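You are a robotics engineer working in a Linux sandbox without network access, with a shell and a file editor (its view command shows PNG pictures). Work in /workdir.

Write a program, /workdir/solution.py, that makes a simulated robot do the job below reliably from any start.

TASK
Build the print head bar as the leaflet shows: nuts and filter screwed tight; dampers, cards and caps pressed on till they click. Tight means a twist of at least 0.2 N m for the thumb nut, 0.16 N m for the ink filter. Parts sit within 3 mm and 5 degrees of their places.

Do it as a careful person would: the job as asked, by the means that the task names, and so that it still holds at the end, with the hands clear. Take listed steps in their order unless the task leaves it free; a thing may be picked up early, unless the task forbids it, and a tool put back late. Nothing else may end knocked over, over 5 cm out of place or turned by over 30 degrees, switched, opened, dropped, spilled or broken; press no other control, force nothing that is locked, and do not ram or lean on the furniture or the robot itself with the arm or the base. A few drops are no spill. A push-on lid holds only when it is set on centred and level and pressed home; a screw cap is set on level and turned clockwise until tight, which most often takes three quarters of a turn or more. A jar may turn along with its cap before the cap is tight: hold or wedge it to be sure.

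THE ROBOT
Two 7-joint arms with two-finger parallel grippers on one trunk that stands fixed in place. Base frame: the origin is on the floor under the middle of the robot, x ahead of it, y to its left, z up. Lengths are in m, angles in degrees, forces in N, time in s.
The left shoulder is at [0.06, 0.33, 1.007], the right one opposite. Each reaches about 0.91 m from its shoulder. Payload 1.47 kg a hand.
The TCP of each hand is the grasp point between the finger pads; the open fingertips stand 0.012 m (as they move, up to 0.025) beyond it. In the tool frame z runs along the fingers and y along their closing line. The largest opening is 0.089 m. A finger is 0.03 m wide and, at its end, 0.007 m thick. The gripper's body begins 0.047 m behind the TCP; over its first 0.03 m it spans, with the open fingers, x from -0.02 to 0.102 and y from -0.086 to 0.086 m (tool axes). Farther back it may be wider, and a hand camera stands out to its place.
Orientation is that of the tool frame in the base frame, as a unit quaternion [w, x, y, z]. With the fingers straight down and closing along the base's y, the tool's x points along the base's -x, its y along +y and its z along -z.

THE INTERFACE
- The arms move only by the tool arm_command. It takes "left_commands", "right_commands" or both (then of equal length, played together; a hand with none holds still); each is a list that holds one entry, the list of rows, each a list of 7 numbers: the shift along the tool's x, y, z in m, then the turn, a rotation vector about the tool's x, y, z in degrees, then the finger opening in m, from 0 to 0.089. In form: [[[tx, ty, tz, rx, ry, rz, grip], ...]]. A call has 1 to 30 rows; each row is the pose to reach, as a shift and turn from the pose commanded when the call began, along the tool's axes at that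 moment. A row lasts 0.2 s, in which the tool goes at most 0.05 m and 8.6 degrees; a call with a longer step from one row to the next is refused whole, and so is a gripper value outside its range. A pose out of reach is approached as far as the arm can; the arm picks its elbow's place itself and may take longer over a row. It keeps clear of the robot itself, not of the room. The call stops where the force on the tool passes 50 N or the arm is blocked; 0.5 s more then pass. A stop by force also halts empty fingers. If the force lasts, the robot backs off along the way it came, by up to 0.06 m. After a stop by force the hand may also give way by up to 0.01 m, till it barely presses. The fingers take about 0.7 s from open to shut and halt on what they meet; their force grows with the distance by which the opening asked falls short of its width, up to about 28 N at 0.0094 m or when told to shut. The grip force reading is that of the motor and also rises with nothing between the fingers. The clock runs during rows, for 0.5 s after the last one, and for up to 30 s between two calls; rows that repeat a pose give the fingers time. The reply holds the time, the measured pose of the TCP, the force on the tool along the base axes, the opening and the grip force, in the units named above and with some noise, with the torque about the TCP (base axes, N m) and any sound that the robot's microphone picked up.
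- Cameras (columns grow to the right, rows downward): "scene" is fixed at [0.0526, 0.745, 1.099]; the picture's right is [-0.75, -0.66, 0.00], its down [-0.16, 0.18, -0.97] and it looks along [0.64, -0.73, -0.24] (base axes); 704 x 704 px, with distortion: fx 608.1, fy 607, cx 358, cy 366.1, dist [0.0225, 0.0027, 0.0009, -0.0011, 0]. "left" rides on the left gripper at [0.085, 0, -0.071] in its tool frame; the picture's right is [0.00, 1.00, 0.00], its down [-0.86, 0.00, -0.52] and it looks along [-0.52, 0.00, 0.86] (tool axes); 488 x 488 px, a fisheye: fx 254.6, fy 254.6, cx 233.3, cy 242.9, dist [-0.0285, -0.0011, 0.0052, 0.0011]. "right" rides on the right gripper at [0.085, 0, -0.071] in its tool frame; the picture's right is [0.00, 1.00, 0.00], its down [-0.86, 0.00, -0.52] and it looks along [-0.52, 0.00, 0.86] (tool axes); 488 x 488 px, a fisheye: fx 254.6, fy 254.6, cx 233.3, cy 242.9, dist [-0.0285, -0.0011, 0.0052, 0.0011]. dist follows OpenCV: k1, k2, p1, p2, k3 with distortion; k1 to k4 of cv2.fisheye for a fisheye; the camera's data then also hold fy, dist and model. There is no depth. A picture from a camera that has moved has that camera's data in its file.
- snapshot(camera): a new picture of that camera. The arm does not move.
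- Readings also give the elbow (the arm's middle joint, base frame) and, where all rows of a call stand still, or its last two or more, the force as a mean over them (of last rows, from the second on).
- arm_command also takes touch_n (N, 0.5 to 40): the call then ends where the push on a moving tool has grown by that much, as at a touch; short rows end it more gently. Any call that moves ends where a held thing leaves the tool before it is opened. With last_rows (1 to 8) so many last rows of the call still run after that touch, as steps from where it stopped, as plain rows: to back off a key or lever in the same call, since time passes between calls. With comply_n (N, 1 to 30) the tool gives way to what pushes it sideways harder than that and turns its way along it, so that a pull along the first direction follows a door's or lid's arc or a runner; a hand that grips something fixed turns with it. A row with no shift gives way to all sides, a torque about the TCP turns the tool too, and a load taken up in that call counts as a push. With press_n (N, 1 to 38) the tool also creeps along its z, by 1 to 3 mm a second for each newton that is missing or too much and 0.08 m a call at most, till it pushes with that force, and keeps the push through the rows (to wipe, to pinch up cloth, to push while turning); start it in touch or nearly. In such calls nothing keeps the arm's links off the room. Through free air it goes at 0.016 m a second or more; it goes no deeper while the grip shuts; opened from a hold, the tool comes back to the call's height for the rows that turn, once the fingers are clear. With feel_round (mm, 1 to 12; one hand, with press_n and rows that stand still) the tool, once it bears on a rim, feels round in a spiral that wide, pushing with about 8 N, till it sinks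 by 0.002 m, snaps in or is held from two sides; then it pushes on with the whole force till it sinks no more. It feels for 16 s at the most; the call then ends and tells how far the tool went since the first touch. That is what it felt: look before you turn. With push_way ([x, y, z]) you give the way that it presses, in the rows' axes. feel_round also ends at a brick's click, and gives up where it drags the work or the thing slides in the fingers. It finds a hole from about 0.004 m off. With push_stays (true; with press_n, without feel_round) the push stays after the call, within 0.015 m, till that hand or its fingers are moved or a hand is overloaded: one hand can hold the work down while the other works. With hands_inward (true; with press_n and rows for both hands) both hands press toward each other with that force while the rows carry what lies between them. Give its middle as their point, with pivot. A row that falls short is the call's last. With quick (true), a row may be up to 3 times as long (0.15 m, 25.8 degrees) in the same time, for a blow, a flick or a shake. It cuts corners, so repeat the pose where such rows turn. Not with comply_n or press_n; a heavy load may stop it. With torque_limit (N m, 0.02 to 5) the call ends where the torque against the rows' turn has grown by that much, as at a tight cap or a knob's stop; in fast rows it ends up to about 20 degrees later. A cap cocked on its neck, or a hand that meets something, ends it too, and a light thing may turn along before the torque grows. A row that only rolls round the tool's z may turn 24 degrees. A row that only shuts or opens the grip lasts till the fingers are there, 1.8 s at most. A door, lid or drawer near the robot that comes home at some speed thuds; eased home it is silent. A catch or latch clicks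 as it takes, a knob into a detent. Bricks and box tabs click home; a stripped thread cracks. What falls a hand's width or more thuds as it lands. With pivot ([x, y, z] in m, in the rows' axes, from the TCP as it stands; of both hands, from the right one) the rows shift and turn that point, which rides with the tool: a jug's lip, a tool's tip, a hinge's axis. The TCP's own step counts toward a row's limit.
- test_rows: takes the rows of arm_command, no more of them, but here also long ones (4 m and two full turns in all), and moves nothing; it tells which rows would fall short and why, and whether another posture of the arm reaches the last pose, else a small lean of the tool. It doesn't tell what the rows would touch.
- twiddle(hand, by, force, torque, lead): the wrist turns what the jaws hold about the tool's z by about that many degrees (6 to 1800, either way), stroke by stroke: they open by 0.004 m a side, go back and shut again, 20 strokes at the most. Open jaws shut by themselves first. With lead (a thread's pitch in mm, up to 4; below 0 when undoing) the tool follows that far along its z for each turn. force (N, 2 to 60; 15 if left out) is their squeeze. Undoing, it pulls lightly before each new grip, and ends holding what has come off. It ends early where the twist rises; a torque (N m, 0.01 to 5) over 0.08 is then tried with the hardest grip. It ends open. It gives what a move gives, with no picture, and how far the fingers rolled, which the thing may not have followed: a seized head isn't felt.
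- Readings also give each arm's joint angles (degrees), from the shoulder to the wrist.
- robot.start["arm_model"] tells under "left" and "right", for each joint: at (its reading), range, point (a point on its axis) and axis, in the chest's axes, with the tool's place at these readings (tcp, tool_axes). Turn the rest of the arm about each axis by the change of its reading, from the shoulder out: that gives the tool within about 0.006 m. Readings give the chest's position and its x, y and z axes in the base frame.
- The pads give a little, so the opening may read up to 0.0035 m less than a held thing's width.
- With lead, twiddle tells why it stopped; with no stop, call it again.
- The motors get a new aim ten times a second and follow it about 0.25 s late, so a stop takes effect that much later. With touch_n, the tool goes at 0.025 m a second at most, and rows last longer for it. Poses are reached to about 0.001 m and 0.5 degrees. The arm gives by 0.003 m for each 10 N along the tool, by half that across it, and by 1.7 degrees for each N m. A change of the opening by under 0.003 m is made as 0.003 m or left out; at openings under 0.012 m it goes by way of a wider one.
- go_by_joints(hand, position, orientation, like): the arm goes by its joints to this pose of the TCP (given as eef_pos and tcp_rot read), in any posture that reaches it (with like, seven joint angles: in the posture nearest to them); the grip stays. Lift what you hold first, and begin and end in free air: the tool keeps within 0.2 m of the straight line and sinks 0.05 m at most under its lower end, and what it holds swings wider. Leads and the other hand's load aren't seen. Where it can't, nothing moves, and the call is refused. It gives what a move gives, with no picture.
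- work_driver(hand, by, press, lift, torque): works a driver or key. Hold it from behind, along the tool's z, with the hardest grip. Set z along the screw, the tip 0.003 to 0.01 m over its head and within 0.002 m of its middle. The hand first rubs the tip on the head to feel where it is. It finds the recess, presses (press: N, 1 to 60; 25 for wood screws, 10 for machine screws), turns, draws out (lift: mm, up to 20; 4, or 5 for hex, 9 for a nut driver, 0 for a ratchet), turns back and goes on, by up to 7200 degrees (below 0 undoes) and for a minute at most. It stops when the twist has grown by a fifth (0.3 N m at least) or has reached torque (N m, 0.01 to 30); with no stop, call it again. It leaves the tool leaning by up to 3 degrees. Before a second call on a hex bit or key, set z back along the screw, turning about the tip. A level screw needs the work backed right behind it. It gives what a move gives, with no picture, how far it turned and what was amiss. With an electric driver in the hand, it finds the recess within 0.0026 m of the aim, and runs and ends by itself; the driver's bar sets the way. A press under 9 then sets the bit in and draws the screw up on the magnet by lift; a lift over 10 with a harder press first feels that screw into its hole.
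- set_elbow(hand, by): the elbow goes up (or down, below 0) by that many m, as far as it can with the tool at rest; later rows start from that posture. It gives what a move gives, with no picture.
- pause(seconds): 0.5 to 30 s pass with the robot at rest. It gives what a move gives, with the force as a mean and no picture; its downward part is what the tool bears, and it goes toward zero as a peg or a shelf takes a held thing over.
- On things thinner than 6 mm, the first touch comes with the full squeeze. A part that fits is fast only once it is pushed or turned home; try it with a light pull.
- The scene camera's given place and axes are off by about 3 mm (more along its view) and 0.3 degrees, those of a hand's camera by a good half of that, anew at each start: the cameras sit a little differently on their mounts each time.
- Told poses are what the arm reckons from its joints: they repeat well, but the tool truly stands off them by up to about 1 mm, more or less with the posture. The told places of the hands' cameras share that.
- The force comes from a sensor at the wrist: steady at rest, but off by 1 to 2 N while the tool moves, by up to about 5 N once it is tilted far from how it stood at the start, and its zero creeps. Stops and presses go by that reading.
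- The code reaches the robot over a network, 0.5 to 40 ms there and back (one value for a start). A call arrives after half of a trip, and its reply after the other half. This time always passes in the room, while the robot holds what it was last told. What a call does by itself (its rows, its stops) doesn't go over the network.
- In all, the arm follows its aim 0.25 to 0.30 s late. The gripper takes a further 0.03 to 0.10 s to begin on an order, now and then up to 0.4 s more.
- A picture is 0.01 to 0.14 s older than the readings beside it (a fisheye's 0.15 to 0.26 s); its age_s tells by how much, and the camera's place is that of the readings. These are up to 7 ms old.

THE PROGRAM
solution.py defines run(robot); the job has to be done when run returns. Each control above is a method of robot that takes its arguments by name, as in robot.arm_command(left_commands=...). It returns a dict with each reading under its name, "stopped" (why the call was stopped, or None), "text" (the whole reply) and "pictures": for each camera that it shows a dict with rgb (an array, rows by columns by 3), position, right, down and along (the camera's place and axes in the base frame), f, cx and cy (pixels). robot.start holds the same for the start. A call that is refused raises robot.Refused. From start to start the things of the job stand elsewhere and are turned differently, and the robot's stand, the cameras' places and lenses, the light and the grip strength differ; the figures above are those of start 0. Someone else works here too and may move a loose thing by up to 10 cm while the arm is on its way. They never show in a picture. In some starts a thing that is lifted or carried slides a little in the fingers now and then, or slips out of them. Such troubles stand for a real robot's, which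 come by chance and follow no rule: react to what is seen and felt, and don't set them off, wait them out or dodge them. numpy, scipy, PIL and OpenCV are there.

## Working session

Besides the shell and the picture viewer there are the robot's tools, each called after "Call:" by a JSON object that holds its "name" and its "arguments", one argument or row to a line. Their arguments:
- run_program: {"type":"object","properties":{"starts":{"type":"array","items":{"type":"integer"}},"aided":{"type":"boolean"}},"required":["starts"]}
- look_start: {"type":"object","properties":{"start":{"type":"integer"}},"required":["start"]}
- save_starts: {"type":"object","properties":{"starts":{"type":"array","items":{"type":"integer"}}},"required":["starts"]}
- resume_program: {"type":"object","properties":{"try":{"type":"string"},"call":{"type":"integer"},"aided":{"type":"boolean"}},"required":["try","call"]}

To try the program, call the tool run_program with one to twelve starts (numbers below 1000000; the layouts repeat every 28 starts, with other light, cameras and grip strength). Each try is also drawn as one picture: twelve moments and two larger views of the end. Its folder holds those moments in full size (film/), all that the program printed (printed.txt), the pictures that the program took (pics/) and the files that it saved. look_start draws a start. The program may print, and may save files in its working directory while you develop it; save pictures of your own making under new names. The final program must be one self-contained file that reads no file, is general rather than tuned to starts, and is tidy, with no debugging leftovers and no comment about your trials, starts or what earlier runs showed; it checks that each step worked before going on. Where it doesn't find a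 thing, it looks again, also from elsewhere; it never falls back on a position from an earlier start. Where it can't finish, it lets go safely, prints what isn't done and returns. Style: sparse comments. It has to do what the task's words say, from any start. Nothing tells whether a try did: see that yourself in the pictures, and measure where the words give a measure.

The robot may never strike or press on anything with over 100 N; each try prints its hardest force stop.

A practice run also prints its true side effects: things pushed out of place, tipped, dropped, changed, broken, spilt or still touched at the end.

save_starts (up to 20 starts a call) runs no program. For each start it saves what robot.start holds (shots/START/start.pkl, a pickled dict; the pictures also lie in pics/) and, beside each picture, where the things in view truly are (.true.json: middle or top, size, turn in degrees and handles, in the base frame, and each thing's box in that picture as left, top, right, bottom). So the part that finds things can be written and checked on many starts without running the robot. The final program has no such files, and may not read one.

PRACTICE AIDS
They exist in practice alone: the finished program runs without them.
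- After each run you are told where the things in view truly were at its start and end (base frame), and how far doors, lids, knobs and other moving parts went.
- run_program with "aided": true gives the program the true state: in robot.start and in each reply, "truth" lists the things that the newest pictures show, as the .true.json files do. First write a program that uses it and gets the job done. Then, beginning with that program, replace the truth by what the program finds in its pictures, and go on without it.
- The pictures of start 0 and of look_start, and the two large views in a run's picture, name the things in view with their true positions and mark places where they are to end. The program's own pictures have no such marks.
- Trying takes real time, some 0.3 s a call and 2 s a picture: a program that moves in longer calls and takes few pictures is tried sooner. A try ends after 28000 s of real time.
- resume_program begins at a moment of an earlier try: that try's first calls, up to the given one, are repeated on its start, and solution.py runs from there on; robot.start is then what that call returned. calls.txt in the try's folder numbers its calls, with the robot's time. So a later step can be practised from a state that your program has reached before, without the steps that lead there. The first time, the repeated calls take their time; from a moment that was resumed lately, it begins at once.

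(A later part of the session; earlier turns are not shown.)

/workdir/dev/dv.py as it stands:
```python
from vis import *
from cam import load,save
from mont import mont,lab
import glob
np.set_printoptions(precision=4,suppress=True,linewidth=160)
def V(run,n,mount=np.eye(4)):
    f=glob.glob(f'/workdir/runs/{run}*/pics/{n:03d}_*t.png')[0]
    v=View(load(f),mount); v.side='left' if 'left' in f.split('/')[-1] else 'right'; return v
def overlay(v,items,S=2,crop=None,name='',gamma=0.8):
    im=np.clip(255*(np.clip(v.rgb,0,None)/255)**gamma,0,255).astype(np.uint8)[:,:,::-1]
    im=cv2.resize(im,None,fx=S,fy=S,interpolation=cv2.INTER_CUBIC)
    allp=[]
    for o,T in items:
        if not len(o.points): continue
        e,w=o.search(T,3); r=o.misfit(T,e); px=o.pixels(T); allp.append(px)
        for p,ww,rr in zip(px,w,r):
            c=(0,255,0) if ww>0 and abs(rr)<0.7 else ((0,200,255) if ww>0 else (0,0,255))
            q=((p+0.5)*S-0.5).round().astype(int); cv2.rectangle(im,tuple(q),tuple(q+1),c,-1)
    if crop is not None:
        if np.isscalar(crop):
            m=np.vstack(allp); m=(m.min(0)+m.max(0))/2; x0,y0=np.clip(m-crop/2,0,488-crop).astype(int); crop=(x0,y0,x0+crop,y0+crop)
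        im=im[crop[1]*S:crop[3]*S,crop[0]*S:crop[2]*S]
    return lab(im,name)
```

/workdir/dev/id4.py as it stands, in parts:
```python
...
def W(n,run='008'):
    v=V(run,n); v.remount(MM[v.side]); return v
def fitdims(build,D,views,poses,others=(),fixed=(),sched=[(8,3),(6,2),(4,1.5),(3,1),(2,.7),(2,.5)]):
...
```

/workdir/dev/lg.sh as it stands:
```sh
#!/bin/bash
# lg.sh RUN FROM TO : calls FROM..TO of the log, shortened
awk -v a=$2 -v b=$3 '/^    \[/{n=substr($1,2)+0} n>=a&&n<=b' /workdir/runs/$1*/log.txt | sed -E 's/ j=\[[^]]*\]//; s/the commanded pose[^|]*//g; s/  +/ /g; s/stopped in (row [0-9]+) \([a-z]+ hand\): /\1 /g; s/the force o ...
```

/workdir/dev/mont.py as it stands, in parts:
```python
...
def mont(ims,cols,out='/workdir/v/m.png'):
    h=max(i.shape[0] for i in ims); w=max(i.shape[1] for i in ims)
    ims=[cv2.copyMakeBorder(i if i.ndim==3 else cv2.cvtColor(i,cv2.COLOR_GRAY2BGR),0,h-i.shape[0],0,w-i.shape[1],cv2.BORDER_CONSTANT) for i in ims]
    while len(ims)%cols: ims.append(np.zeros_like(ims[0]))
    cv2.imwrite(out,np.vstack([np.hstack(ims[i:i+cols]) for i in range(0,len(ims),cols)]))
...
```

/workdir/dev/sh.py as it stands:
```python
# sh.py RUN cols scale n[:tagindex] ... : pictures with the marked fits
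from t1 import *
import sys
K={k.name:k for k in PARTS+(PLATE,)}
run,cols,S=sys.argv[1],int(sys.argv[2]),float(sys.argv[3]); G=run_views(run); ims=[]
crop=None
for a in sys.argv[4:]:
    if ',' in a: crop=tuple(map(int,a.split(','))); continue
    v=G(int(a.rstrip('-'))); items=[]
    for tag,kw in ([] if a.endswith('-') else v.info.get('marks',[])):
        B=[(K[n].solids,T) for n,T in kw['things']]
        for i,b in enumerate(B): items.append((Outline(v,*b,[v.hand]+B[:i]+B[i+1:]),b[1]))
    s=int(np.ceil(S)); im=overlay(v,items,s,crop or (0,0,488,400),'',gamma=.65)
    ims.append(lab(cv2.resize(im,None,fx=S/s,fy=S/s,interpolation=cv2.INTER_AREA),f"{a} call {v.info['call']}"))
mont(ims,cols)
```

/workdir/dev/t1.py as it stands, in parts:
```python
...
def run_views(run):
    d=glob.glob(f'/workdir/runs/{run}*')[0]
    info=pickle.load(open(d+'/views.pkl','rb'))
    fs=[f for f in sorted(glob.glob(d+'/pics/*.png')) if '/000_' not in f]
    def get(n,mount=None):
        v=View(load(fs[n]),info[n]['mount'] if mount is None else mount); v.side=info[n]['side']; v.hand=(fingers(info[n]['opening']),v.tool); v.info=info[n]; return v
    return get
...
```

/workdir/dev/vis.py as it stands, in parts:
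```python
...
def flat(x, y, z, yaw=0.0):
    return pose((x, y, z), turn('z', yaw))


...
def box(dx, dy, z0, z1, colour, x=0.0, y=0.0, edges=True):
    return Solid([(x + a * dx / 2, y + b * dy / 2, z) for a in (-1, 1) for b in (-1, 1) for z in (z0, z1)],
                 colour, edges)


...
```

```bash
cd /workdir/runs/014_start2; L=/workdir/dev/lg.sh; grep '^    \[42\]' log.txt | cut -c150-; $L 014_start2 137 150 170 | grep -v picture; for r in "236 243" "276 283" "454 462" "524 531" "550 558" "577 580" "640 647"; do echo; $L 014_start2 $r 330 | grep -v picture; done
```

```text
e first touch: [0.0, 0.0, -0.0001]
 [137] t=249.3 r p=[523.5 -39.1 789.3] F=[ 0.3 -0.3 0.4] M=[0.05, 0.03, 0.01] w=26.7 g=0.0 
before closing [ 0.98 -0.02 -0. ] [-0. -0. -0.] 0.86 tool off [-0.27 0.41 -0.09] [ 0.2 0.2 -0.3]
 [139] t=250.3 r p=[523.5 -39.2 789.4] F=[ 0. -0.6 1.9] M=[-0.2, 0.06, -0.12] w=15.1 g=22.8 
in hand [-0.94 -0.34 -0. ] [-0. 0. 0.2] 0.72
 [141] t=252.2 r p=[522.6 -39.3 809.8] F=[ 0.4 -0.9 -1.1] M=[0.13, 0.05, 0.0] w=15.1 g=22.8 
 [142] t=253.4 r p=[523.3 -39.1 858.7] F=[ 0.7 -0.4 -2. ] M=[0.02, 0.11, 0.02] w=14.8 g=22.6 
 [143] t=255.4 r p=[689.2 -3.6 859.8] F=[ 0.3 -0.7 -1.4] M=[0.11, 0.04, 0.0] w=14.8 g=23.1 
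 [144] t=256.6 r p=[690. -4. 844.9] F=[ 0.2 -0.6 -1.3] M=[0.08, 0.03, 0.0] w=14.8 g=22.8 
held [ 0.01 0.06 -0.05] [-0.1 0.1 0. ] 0.69
plate [ 1.45 -0.68 0.24] [-0. 0. 0.1] 0.85
off [-0.05 -2.35] [-2.21 -0.19 0.1 ] [-0.2 -0.2 0.4]
 [146] t=257.7 r p=[689.9 -1. 845.9] F=[ 0.6 -0.5 -1.3] M=[0.08, 0.07, 0.0] w=14.8 g=22.7 
held [ 0.09 -0.04 -0.08] [-0. 0.1 0. ] 0.69
plate [ 1.39 -0.47 -0.07] [-0. 0. 0.1] 0.85
off [-0.3 1.24] [ 1.28 -0.1 -0.66] [ 0.3 0. -0.3]
 [148] t=258.8 r p=[690. -2.6 845.1] F=[ 0.5 -0.8 -1.3] M=[0.12, 0.06, 0.0] w=14.8 g=22.9 
 STATE 148
 [149] t=265.0 r p=[690.4 -2. 821.3] F=[ 0.5 -0.4 -0.4] M=[0.28, 0.03, -0.01] w=14.8 g=22.9 row 28 TOUCH; 
height 2.21 [ 0.47 0.27 -2.18] [-0.1 -0.1 0.2]

 [236] t=365.3 l p=[709.7 -23.1 825.9] F=[0.8 0.7 1.8] M=[-0.06, 0.05, 0.02] w=15.7 g=23.0 row 14 TOUCH; 
height 2.58 [ 1.23 -0.29 -2.35] [-0.1 -0.5 -0. ]
 [238] t=367.9 l p=[709.9 -23.3 825.7] F=[-1.2 1.7 7.7] M=[-0.05, 0.15, 0.01] w=15.7 g=22.9 
pressed 8 2.40
 [239] t=370.5 l p=[710.5 -23.7 825.5] F=[-3.7 4.3 13.6] M=[0.01, 0.25, 0.0] w=15.7 g=23.1 
pressed 14 2.19
 [240] t=373.1 l p=[710.7 -23.6 824.5] F=[-7.6 6.4 19.6] M=[0.09, 0.34, 0.0] w=15.7 g=22.8 heard: snap
pressed 20 1.19
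 [241] t=375.7 l p=[711. -23.5 824.4] F=[-9.8 7.5 26.1] M=[0.13, 0.42, -0.02] w=15.7 g=22.2 
pressed 26 1.09
 [243] t=377.6 l p=[710.9 -23.4 824.5] F=[0.1 0.6 1. ] M=[-0.1, 0.04, 0.0] w=22.0 g=0.1 

 [276] t=416.7 l p=[714.6 64.4 826.7] F=[0.2 0.4 1.2] M=[-0.08, 0.02, 0.02] w=15.9 g=23.1 row 13 TOUCH; 
height 2.65 [ 0.52 0.59 -2.62] [ 0.2 -0.2 0. ]
 [278] t=419.4 l p=[715.1 64.4 826.6] F=[-1.2 0.8 8. ] M=[-0.05, 0.17, 0.02] w=15.9 g=22.7 
pressed 8 2.59
 [279] t=421.9 l p=[715.6 64.3 826.7] F=[-4.8 2.6 14.4] M=[-0.04, 0.3, 0.01] w=15.9 g=23.4 
pressed 14 2.69
 [280] t=424.5 l p=[716.1 64.4 825.3] F=[-7.7 3.9 19.4] M=[0.01, 0.37, 0.02] w=15.9 g=22.9 heard: snap
pressed 20 1.29
 [281] t=427.1 l p=[718.1 64.3 819.7] F=[-8.6 4.7 26.6] M=[0.02, 0.43, 0.0] w=15.9 g=23.0 
pressed 26 -4.30
 [283] t=429.0 l p=[717.9 64.4 819.6] F=[0.1 0.5 1. ] M=[-0.09, 0.03, 0.02] w=21.5 g=0.0 

 [454] t=629.2 r p=[739.1 -23.2 833.9] F=[ 1. -0.8 1.4] M=[0.14, 0.03, 0.04] w=36.5 g=22.9 row 8 TOUCH; 
height 9.27 [ 2.49 0.15 -8.93] [ 0.1 -0. 0.1]
 [456] t=646.5 r p=[734.2 -23.6 829.6] F=[5.9 6.1 6.3] M=[0.46, -0.17, -0.1] w=36.0 g=23.0 the right tool went since the first touch: [-0.00, -0.00, -0.00]
felt 4.94 [-3.35 0.59 -6.03] [1. 1.3 0.4]
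 [457] t=649.1 r p=[734.1 -23.6 829.6] F=[5.2 5.6 7.4] M=[0.46, -0.13, -0.09] w=36.0 g=22.2 
pressed 8 4.94
 [458] t=651.7 r p=[734. -23.6 829.6] F=[ 1.7 4. 13.3] M=[0.34, 0.0, -0.07] w=36.0 g=22.7 
pressed 14 4.94
 [459] t=654.2 r p=[734.2 -23.8 828.8] F=[-1.9 1.8 19.4] M=[0.33, 0.13, -0.05] w=36.0 g=22.9 
pressed 20 4.14
 [460] t=656.9 r p=[735.6 -22.9 824.4] F=[-2.6 2.2 25.7] M=[0.13, 0.03, 0.05] w=36.0 g=22.4 heard: snap
pressed 26 -0.25
 [462] t=658.7 r p=[735.4 -23. 824.3] F=[ 0.4 -1.2 0.1] M=[0.18, 0.07, 0.06] w=40.9 g=0.2 

 [524] t=730.0 r p=[631.2 -85.6 832.1] F=[ 1.2 -0.4 1. ] M=[0.17, 0.05, 0.01] w=17.7 g=23.3 row 11 TOUCH; 
height 5.71 [ 0.11 -0.01 -5.72] [-0. -0.1 -0.1]
 [526] t=732.6 r p=[631.6 -85.4 831.7] F=[-0.5 -1.7 8.1] M=[0.13, 0.17, 0.02] w=17.7 g=22.8 
pressed 8 5.36
 [527] t=735.2 r p=[631.7 -85.1 830.6] F=[-4.1 -3.3 14.5] M=[0.04, 0.21, 0.02] w=17.7 g=22.5 heard: snap
pressed 14 4.26
 [528] t=737.8 r p=[631.8 -85.1 830.2] F=[-6.2 -4.7 19. ] M=[0.02, 0.26, 0.01] w=17.7 g=22.7 
pressed 20 3.86
 [529] t=740.4 r p=[633.3 -85.2 826. ] F=[-5.2 -5.1 24.7] M=[-0.01, 0.3, 0.02] w=17.7 g=22.8 
pressed 26 -0.33
 [531] t=742.3 r p=[633.1 -85.3 825.9] F=[ 0.9 -0.7 0.3] M=[0.11, 0.14, 0.02] w=23.5 g=0.0 

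 [550] t=764.0 r p=[632.1 -46. 834.8] F=[ 2.8 0.5 -0.2] M=[0.14, 0.08, 0.01] w=17.7 g=22.5 row 8 TOUCH; 
height 8.18 [ 0.8 0.11 -8.18] [ 0.2 -0.1 0.1]
 [552] t=769.4 r p=[632. -45.3 828.5] F=[ 1.9 -0.7 -0.2] M=[0.16, 0.02, 0.0] w=17.7 g=23.4 row 4 it sank and bears again, or is held from two sides; | heard: snap | row 4 it sank and bears again, or is held from two sides; 
felt 1.95 [ 0.65 -0.54 -1.95] [0.1 0.2 0.3]
 [553] t=772.0 r p=[632. -45.2 828.5] F=[-2.6 -3.5 8.5] M=[0.04, 0.22, -0.02] w=17.7 g=22.7 
pressed 8 1.95
 [554] t=774.6 r p=[631.9 -45.2 828.5] F=[-5.1 -5. 13.3] M=[0.0, 0.22, -0.02] w=17.7 g=22.4 
pressed 14 1.95
 [555] t=777.2 r p=[631.9 -45.2 828.5] F=[-8.9 -7.7 21. ] M=[-0.06, 0.32, -0.01] w=17.7 g=22.8 
pressed 20 1.95
 [556] t=779.8 r p=[633.6 -45.3 824.7] F=[-7.4 -7.9 25.1] M=[-0.09, 0.33, 0.01] w=17.7 g=22.8 
pressed 26 -1.84
 [558] t=781.2 r p=[633.5 -45.3 824.6] F=[ 0.7 -0.6 0.4] M=[0.1, 0.11, 0.01] w=23.5 g=0.0 

 [577] t=806.0 r p=[631.6 -5.7 833.9] F=[1.9 0.4 0.1] M=[0.13, 0.11, 0.01] w=16.8 g=22.9 row 11 TOUCH; 
height 16.54 [ 0.85 -0.18 -16.54] [ 0.2 0.1 -0. ]
 [580] t=807.1 r p=[631.6 -5.6 835.4] F=[ 0.7 -0.4 0.6] M=[0.07, 0.11, 0.01] w=22.9 g=0.2 

 [640] t=891.5 l p=[631.2 83.9 836.8] F=[1. 0.6 1.4] M=[-0.05, 0.09, 0.05] w=28.7 g=22.8 row 9 TOUCH; 
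height 5.43 [ 0.01 -0.02 -5.43] [ 0.1 0.1 -0.4]
 [642] t=893.3 l p=[631.1 83.9 836.9] F=[0.1 0.8 3.5] M=[-0.06, 0.05, 0.05] w=28.7 g=22.7 
pressed 5.50
 [643] t=965.5 l p=[631.7 85.9 834.4] F=[0.4 0.2 1. ] M=[-0.03, 0.03, 0.04] w=44.1 g=0.0 the twist at the wrist rose to the torque asked for fingers rolled: 1059.0 | strokes: 8 | stopped: the twist at the wrist rose to the torque asked for
screwed 3.00
 [644] t=977.0 l p=[631.8 85.9 834.4] F=[0.6 0.4 1. ] M=[-0.06, 0.07, 0.04] w=44.1 g=0.0 the twist at the wrist rose to the torque asked for fingers rolled: 1.0 | strokes: 2 | stopped: the twist at the wrist rose to the torque asked for
screwed 3.00
 [646] t=978.1 l p=[632. 85.2 834.2] F=[0.7 0.5 0.8] M=[-0.08, 0.09, 0.04] w=35.1 g=0.1 
 [647] t=979.9 l p=[631.9 85.2 869.6] F=[0.7 0.4 0.7] M=[-0.06, 0.08, 0.04] w=35.1 g=0.0 
```

```bash
cd /workdir/dev; cat > pc.sh <<'E'
#!/bin/bash
# pc.sh RUN call... : picture numbers of these calls
r=$1; shift; for c in "$@"; do grep -h "^    \[$c\] picture" /workdir/runs/$r*/log.txt | awk '{printf "%s ",$3}'; done
E
chmod +x pc.sh; grep picture ../runs/014_start2/log.txt | awk '{print $1 $3}' | tr -d '[' | tr ']\n' ': ' | cut -c1-1500; python3 sh.py 014_start2 4 3 175,170,295,290 10 12 13 18 20 21 52 53
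```

```text
4:0 6:1 8:2 10:3 12:4 15:5 17:6 19:7 21:8 23:9 26:10 29:11 31:12 36:13 38:14 41:15 43:16 46:17 50:18 53:19 55:20 60:21 62:22 64:23 67:24 71:25 74:26 76:27 81:28 83:29 85:30 87:31 90:32 94:33 97:34 99:35 104:36 106:37 107:38 110:39 115:40 118:41 120:42 125:43 127:44 130:45 132:46 135:47 138:48 140:49 145:50 147:51 150:52 151:53 154:54 158:55 161:56 163:57 165:58 168:59 170:60 174:61 177:62 179:63 181:64 184:65 186:66 190:67 193:68 196:69 198:70 201:71 203:72 207:73 210:74 212:75 214:76 217:77 219:78 223:79 226:80 228:81 233:82 235:83 237:84 242:85 245:86 249:87 252:88 254:89 260:90 263:91 266:92 268:93 273:94 275:95 277:96 282:97 285:98 289:99 292:100 294:101 299:102 301:103 304:104 309:105 312:106 316:107 319:108 321:109 326:110 328:111 331:112 336:113 339:114 344:115 347:116 350:117 354:118 358:119 364:120 368:121 371:122 374:123 377:124 381:125 383:126 386:127 388:128 391:129 394:130 397:131 400:132 403:133 407:134 411:135 414:136 417:137 419:138 422:139 424:140 427:141 431:142 434:143 437:144 441:145 444:146 446:147 451:148 453:149 455:150 461:151 464:152 468:153 472:154 474:155 477:156 479:157 482:158 486:159 489:160 493:161 495:162 498:163 500:164 503:165 506:166 510:167 513:168 515:169 520:170 522:171 525:172 530:173 533:174 537:175 540:176 542:177 547:178 549:179 551:180 557:181 560:182 564:183 567:184 569:185 574:186 576:187 578:188 579:189 582:190 585:191 588:192 590:193 595:194 597:195 600:196 602:197 605:198 609:199 612:200 614:201 626:202 629:203 631:204 636:205 6
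```

View /workdir/v/m.png

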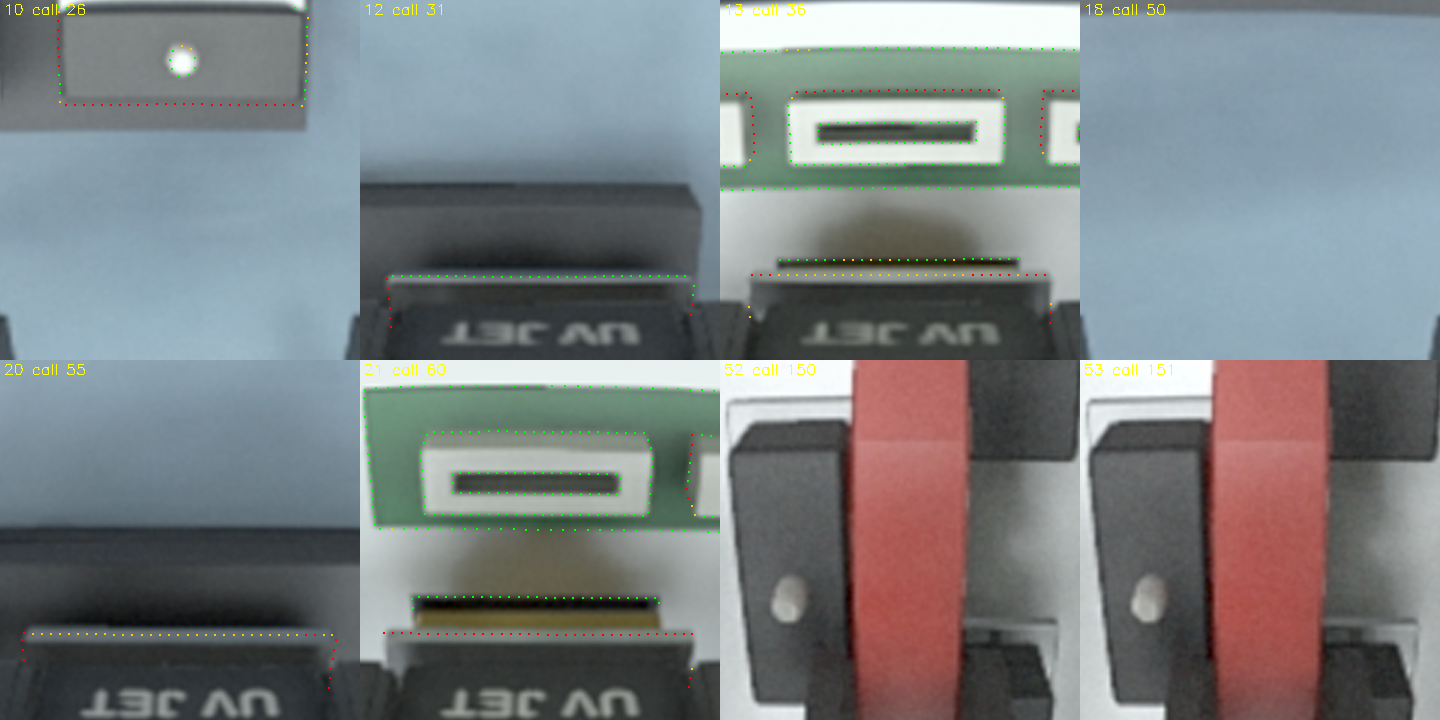

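```bash
cd /workdir/dev; python3 sh.py 014_start2 4 2 140,60,320,240 55 56 61 115 116 117 121 122 87 88 89 144; cp /workdir/v/m.png /workdir/v/m1.png; python3 sh.py 014_start2 4 2.4 160,180,310,330 81 82 85 147 148 150 151 152 169 170 186 194
```

```text
(no output)
```

View /workdir/v/m1.png

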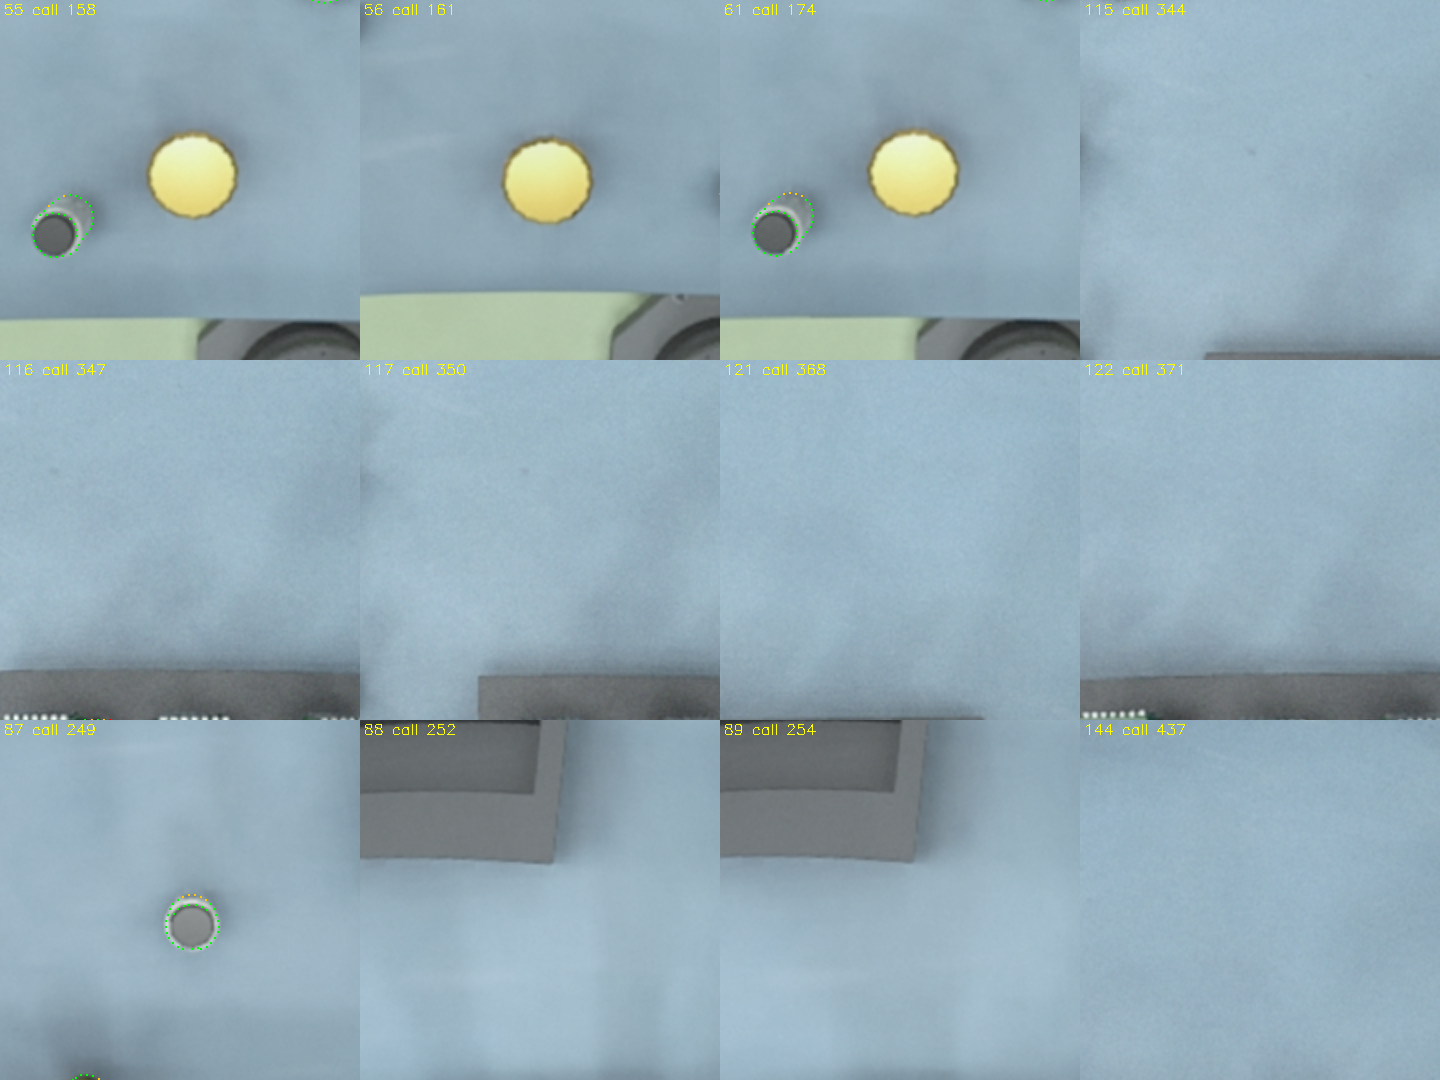

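View /workdir/v/m.png

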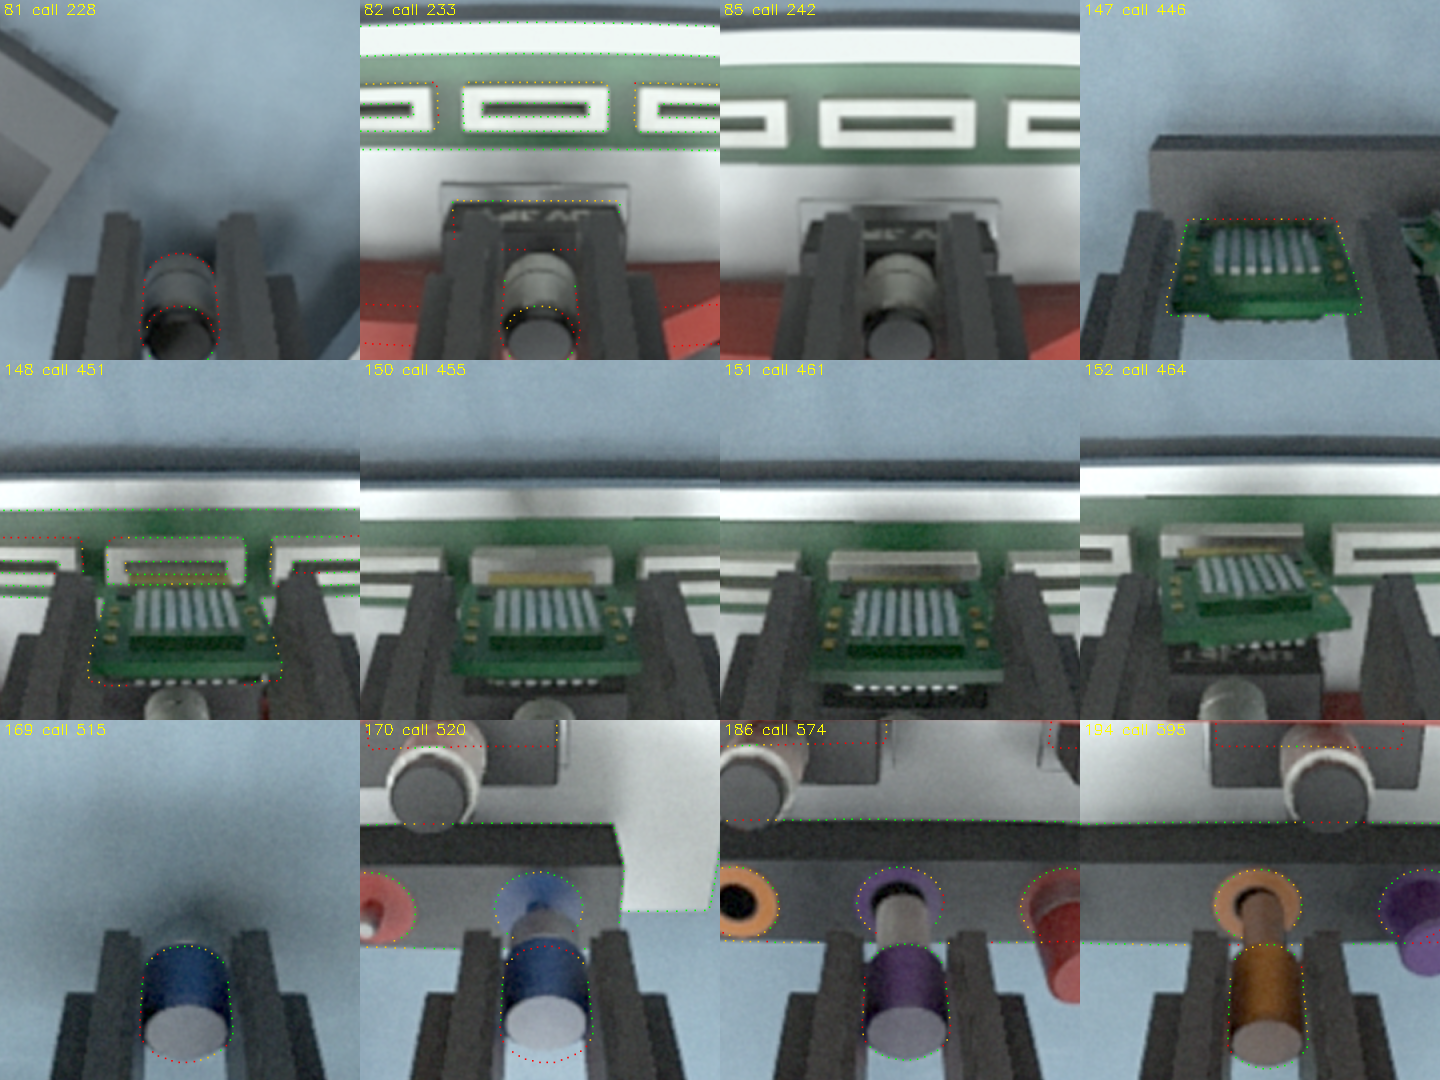

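```bash
L=/workdir/dev/lg.sh; for r in "63 66" "86 89" "243 244" "283 284" "460 463" "531 532" "558 559" "601 604" "152 153"; do $L 014_start2 $r 200 | grep '^ \[' | grep -v picture; echo; done; cd /workdir/dev;  python3 sh.py 014_start2 3 3 150,160,320,330 150- 151- 152- 115- 116- 121-
```

```text
 [63] t=140.6 l p=[706.6 64.5 801.4] F=[2.7 1.6 6.4] M=[0.02, -0.17, 0.04] w=46.1 g=22.7 the left tool went since the first touch: [0.00, -0.00, -0.00]
 [65] t=142.0 l p=[706.5 64.5 801.4] F=[0. 0.1 0.2] M=[-0.03, 0.0, 0.02] w=51.9 g=0.1 
 [66] t=143.8 l p=[703.3 63.6 831. ] F=[ 0. -0.1 0.2] M=[0.0, -0.02, 0.01] w=51.9 g=0.0 

 [86] t=169.3 l p=[667.5 -67.2 801.3] F=[0.1 0.6 0.9] M=[-0.08, 0.03, 0.0] w=46.1 g=22.8 row 4 it sank and bears again, or is held from two sides; | row 4 it sank and bears again, or is held from two 
 [88] t=170.3 l p=[667.6 -67.2 801.3] F=[0.1 0.5 0.7] M=[-0.08, 0.04, 0.0] w=51.9 g=0.0 
 [89] t=172.1 l p=[667.7 -67. 836.1] F=[0.1 0. 0.2] M=[-0.01, 0.02, 0.01] w=51.9 g=0.0 

 [243] t=377.6 l p=[710.9 -23.4 824.5] F=[0.1 0.6 1. ] M=[-0.1, 0.04, 0.0] w=22.0 g=0.1 
 [244] t=379.4 l p=[709. -23.6 837.6] F=[0.1 0.4 0.8] M=[-0.08, 0.04, 0.0] w=22.0 g=0.1 

 [283] t=429.0 l p=[717.9 64.4 819.6] F=[0.1 0.5 1. ] M=[-0.09, 0.03, 0.02] w=21.5 g=0.0 
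 [284] t=430.8 l p=[715.2 65.4 833. ] F=[0.4 0.3 0.7] M=[-0.06, 0.06, 0.01] w=21.5 g=0.1 

 [460] t=656.9 r p=[735.6 -22.9 824.4] F=[-2.6 2.2 25.7] M=[0.13, 0.03, 0.05] w=36.0 g=22.4 heard: snap
 [462] t=658.7 r p=[735.4 -23. 824.3] F=[ 0.4 -1.2 0.1] M=[0.18, 0.07, 0.06] w=40.9 g=0.2 
 [463] t=660.5 r p=[732.3 -30.3 833.2] F=[ 0.8 -0.2 0.1] M=[0.14, 0.06, 0.04] w=41.2 g=0.7 

 [531] t=742.3 r p=[633.1 -85.3 825.9] F=[ 0.9 -0.7 0.3] M=[0.11, 0.14, 0.02] w=23.5 g=0.0 
 [532] t=744.1 r p=[631.3 -85.8 844.9] F=[ 0.6 -0.8 0.3] M=[0.12, 0.1, 0.02] w=23.5 g=0.0 

 [558] t=781.2 r p=[633.5 -45.3 824.6] F=[ 0.7 -0.6 0.4] M=[0.1, 0.11, 0.01] w=23.5 g=0.0 
 [559] t=783.0 r p=[631.9 -45.3 843.3] F=[ 0.6 -0.7 0.5] M=[0.12, 0.1, 0.02] w=23.5 g=0.1 

 [601] t=838.7 r p=[631.4 35.2 819.1] F=[ 0.7 -1.7 2.2] M=[0.09, 0.14, 0.0] w=14.8 g=23.4 row 4 it sank and bears again, or is held from two sides; | row 4 it sank and bears again, or is held from two
 [603] t=839.8 r p=[631.5 35.3 819. ] F=[ 0.9 -0.8 0.7] M=[0.14, 0.15, 0.01] w=20.9 g=0.0 
 [604] t=841.6 r p=[631.6 36.2 854.1] F=[ 0.7 -0.6 0.1] M=[0.09, 0.11, 0.0] w=20.9 g=0.0 

 [152] t=266.1 r p=[690.7 -2.2 821.2] F=[ 0.5 -0.7 -0.1] M=[0.11, 0.06, 0.0] w=20.3 g=0.0 
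 [153] t=267.9 r p=[690.4 -2.4 856.5] F=[ 0.5 -0.6 -0.1] M=[0.09, 0.06, 0.01] w=20.3 g=0.0 
```

View /workdir/v/m.png

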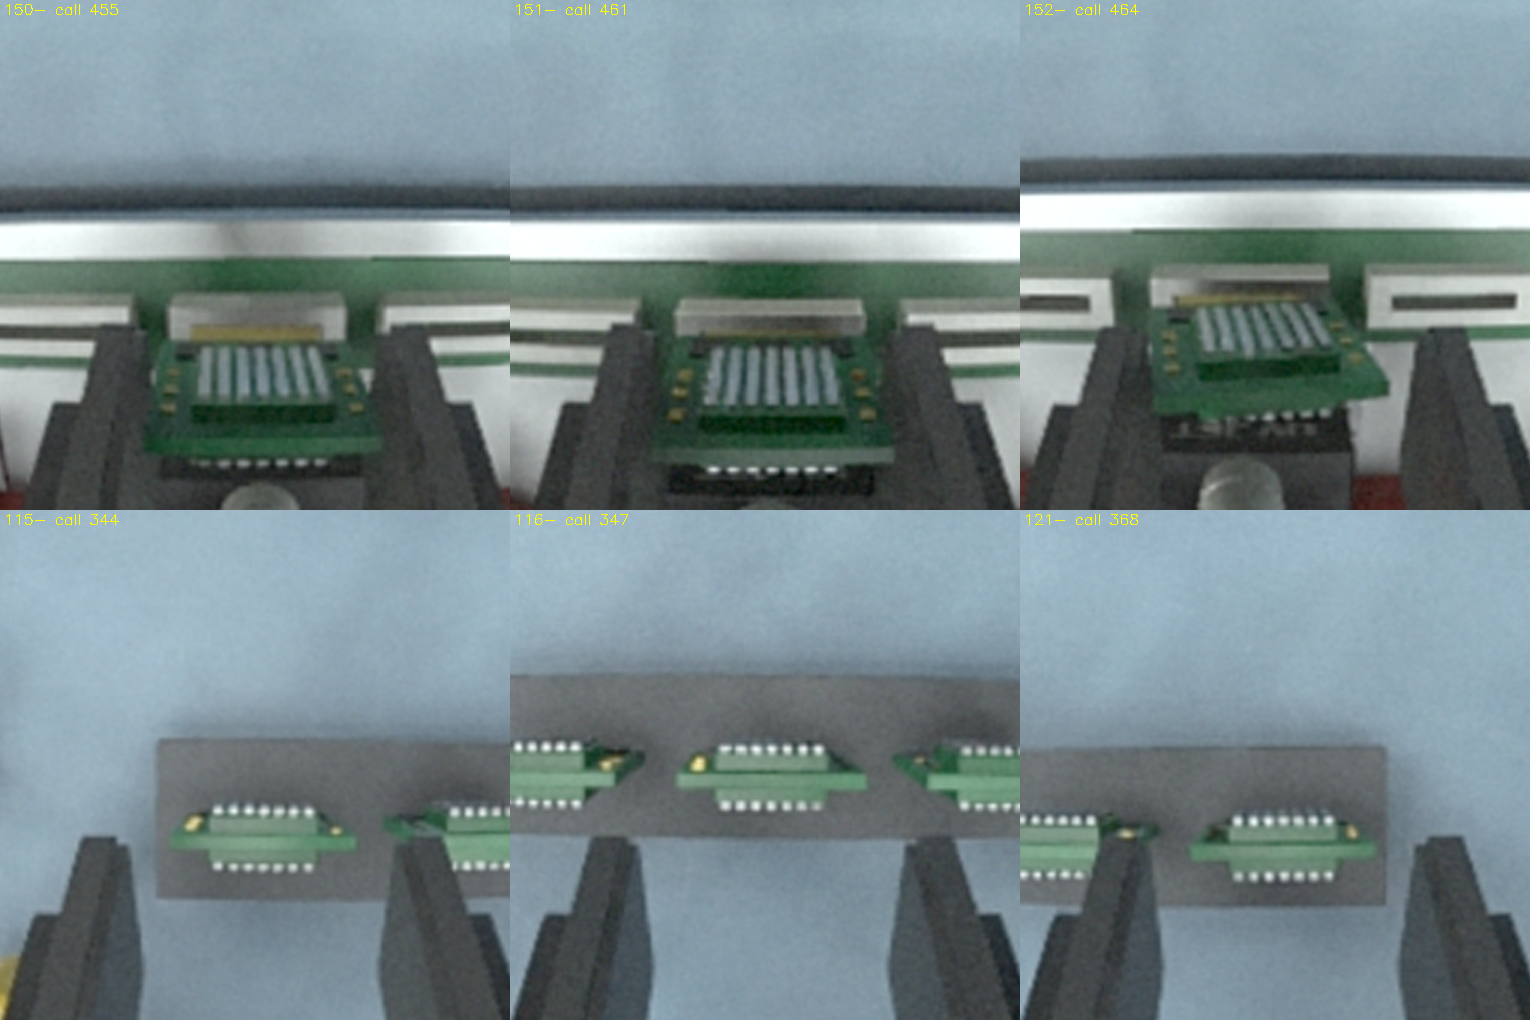

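```bash
cd /workdir/dev; grep -m1 -o 'the force on the tool changed[^|]*' ../runs/014_start2/log.txt | head -1 | cut -c1-250; cat > t5.py <<'E'
from t1 import *
from id4 import fitdims,W
import id4
def card(d):
    return [box(d['t'],d['w'],d['z0'],d['z1'],'card'),box(d['ht'],d['hw'],d['h0'],d['h1'],'card'),box(d['ft'],d['fw'],d['f0'],d['f1'],'steel')]
G=run_views('014_start2')
D=dict(t=3.4,w=35.6,z0=14.6,z1=53.8,ht=9.2,hw=21.5,h0=28,h1=49.5,ft=12,fw=20,f0=29,f1=48.5)
vs=[G(n) for n in (3,4,115,116,117)]
rack=[([box(36,210,0,14,'rack')],flat(0.749,-0.328,0.74,31))]
P=[flat(.7125+.0247*k,-.266-.0412*k,.74,31) for k in range(3)]
it=fitdims(card,D,vs,P,rack+[vs[2].hand],sched=[(4,2),(3,1.5),(3,1),(2,.7),(2,.5)])
ims=[overlay(v,it[k],4,120,gamma=.6) for k,v in enumerate(vs)]
vs=[W(n) for n in (65,69,74,89)]
it=fitdims(card,D,vs,[flat(0.737,y,0.74) for y in(-.224,-.176,-.272)],[([box(40,210,0,14,'dark')],flat(0.737,-0.248,0.74))])
ims.append(overlay(vs[1],it[1][:1],4,120,gamma=.6))
mont(ims,3)
E
python3 t5.py
```

```text
the force on the tool changed by as much as was asked; the commanded pose now lies on the row's line, as far along as the tool got stopped in row 7 (left hand): the force on the tool changed by as much as was asked; the commanded pose now lies on the
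{'t': '3.1', 'w': '36.0', 'z0': '11.0?', 'z1': '52.5?', 'ht': '9.2', 'hw': '23.3', 'h0': '28.5?', 'h1': '47.8?', 'ft': '12.2', 'fw': '19.7', 'f0': '40.6?', 'f1': '47.1?'} 0.31 [[-0.5, -0.2], [-0.6, -0.7], [-0.6, -1.2]]
{'t': '3.1', 'w': '35.4', 'z0': '14.6', 'z1': '53.8', 'ht': '10.8?', 'hw': '21.5?', 'h0': '26.4?', 'h1': '49.3?', 'ft': '12.0', 'fw': '19.6', 'f0': '30.1', 'f1': '48.9'} 0.25 [[0.3, 0.6], [0.3, 0.3], [0.3, 0.9]]
```

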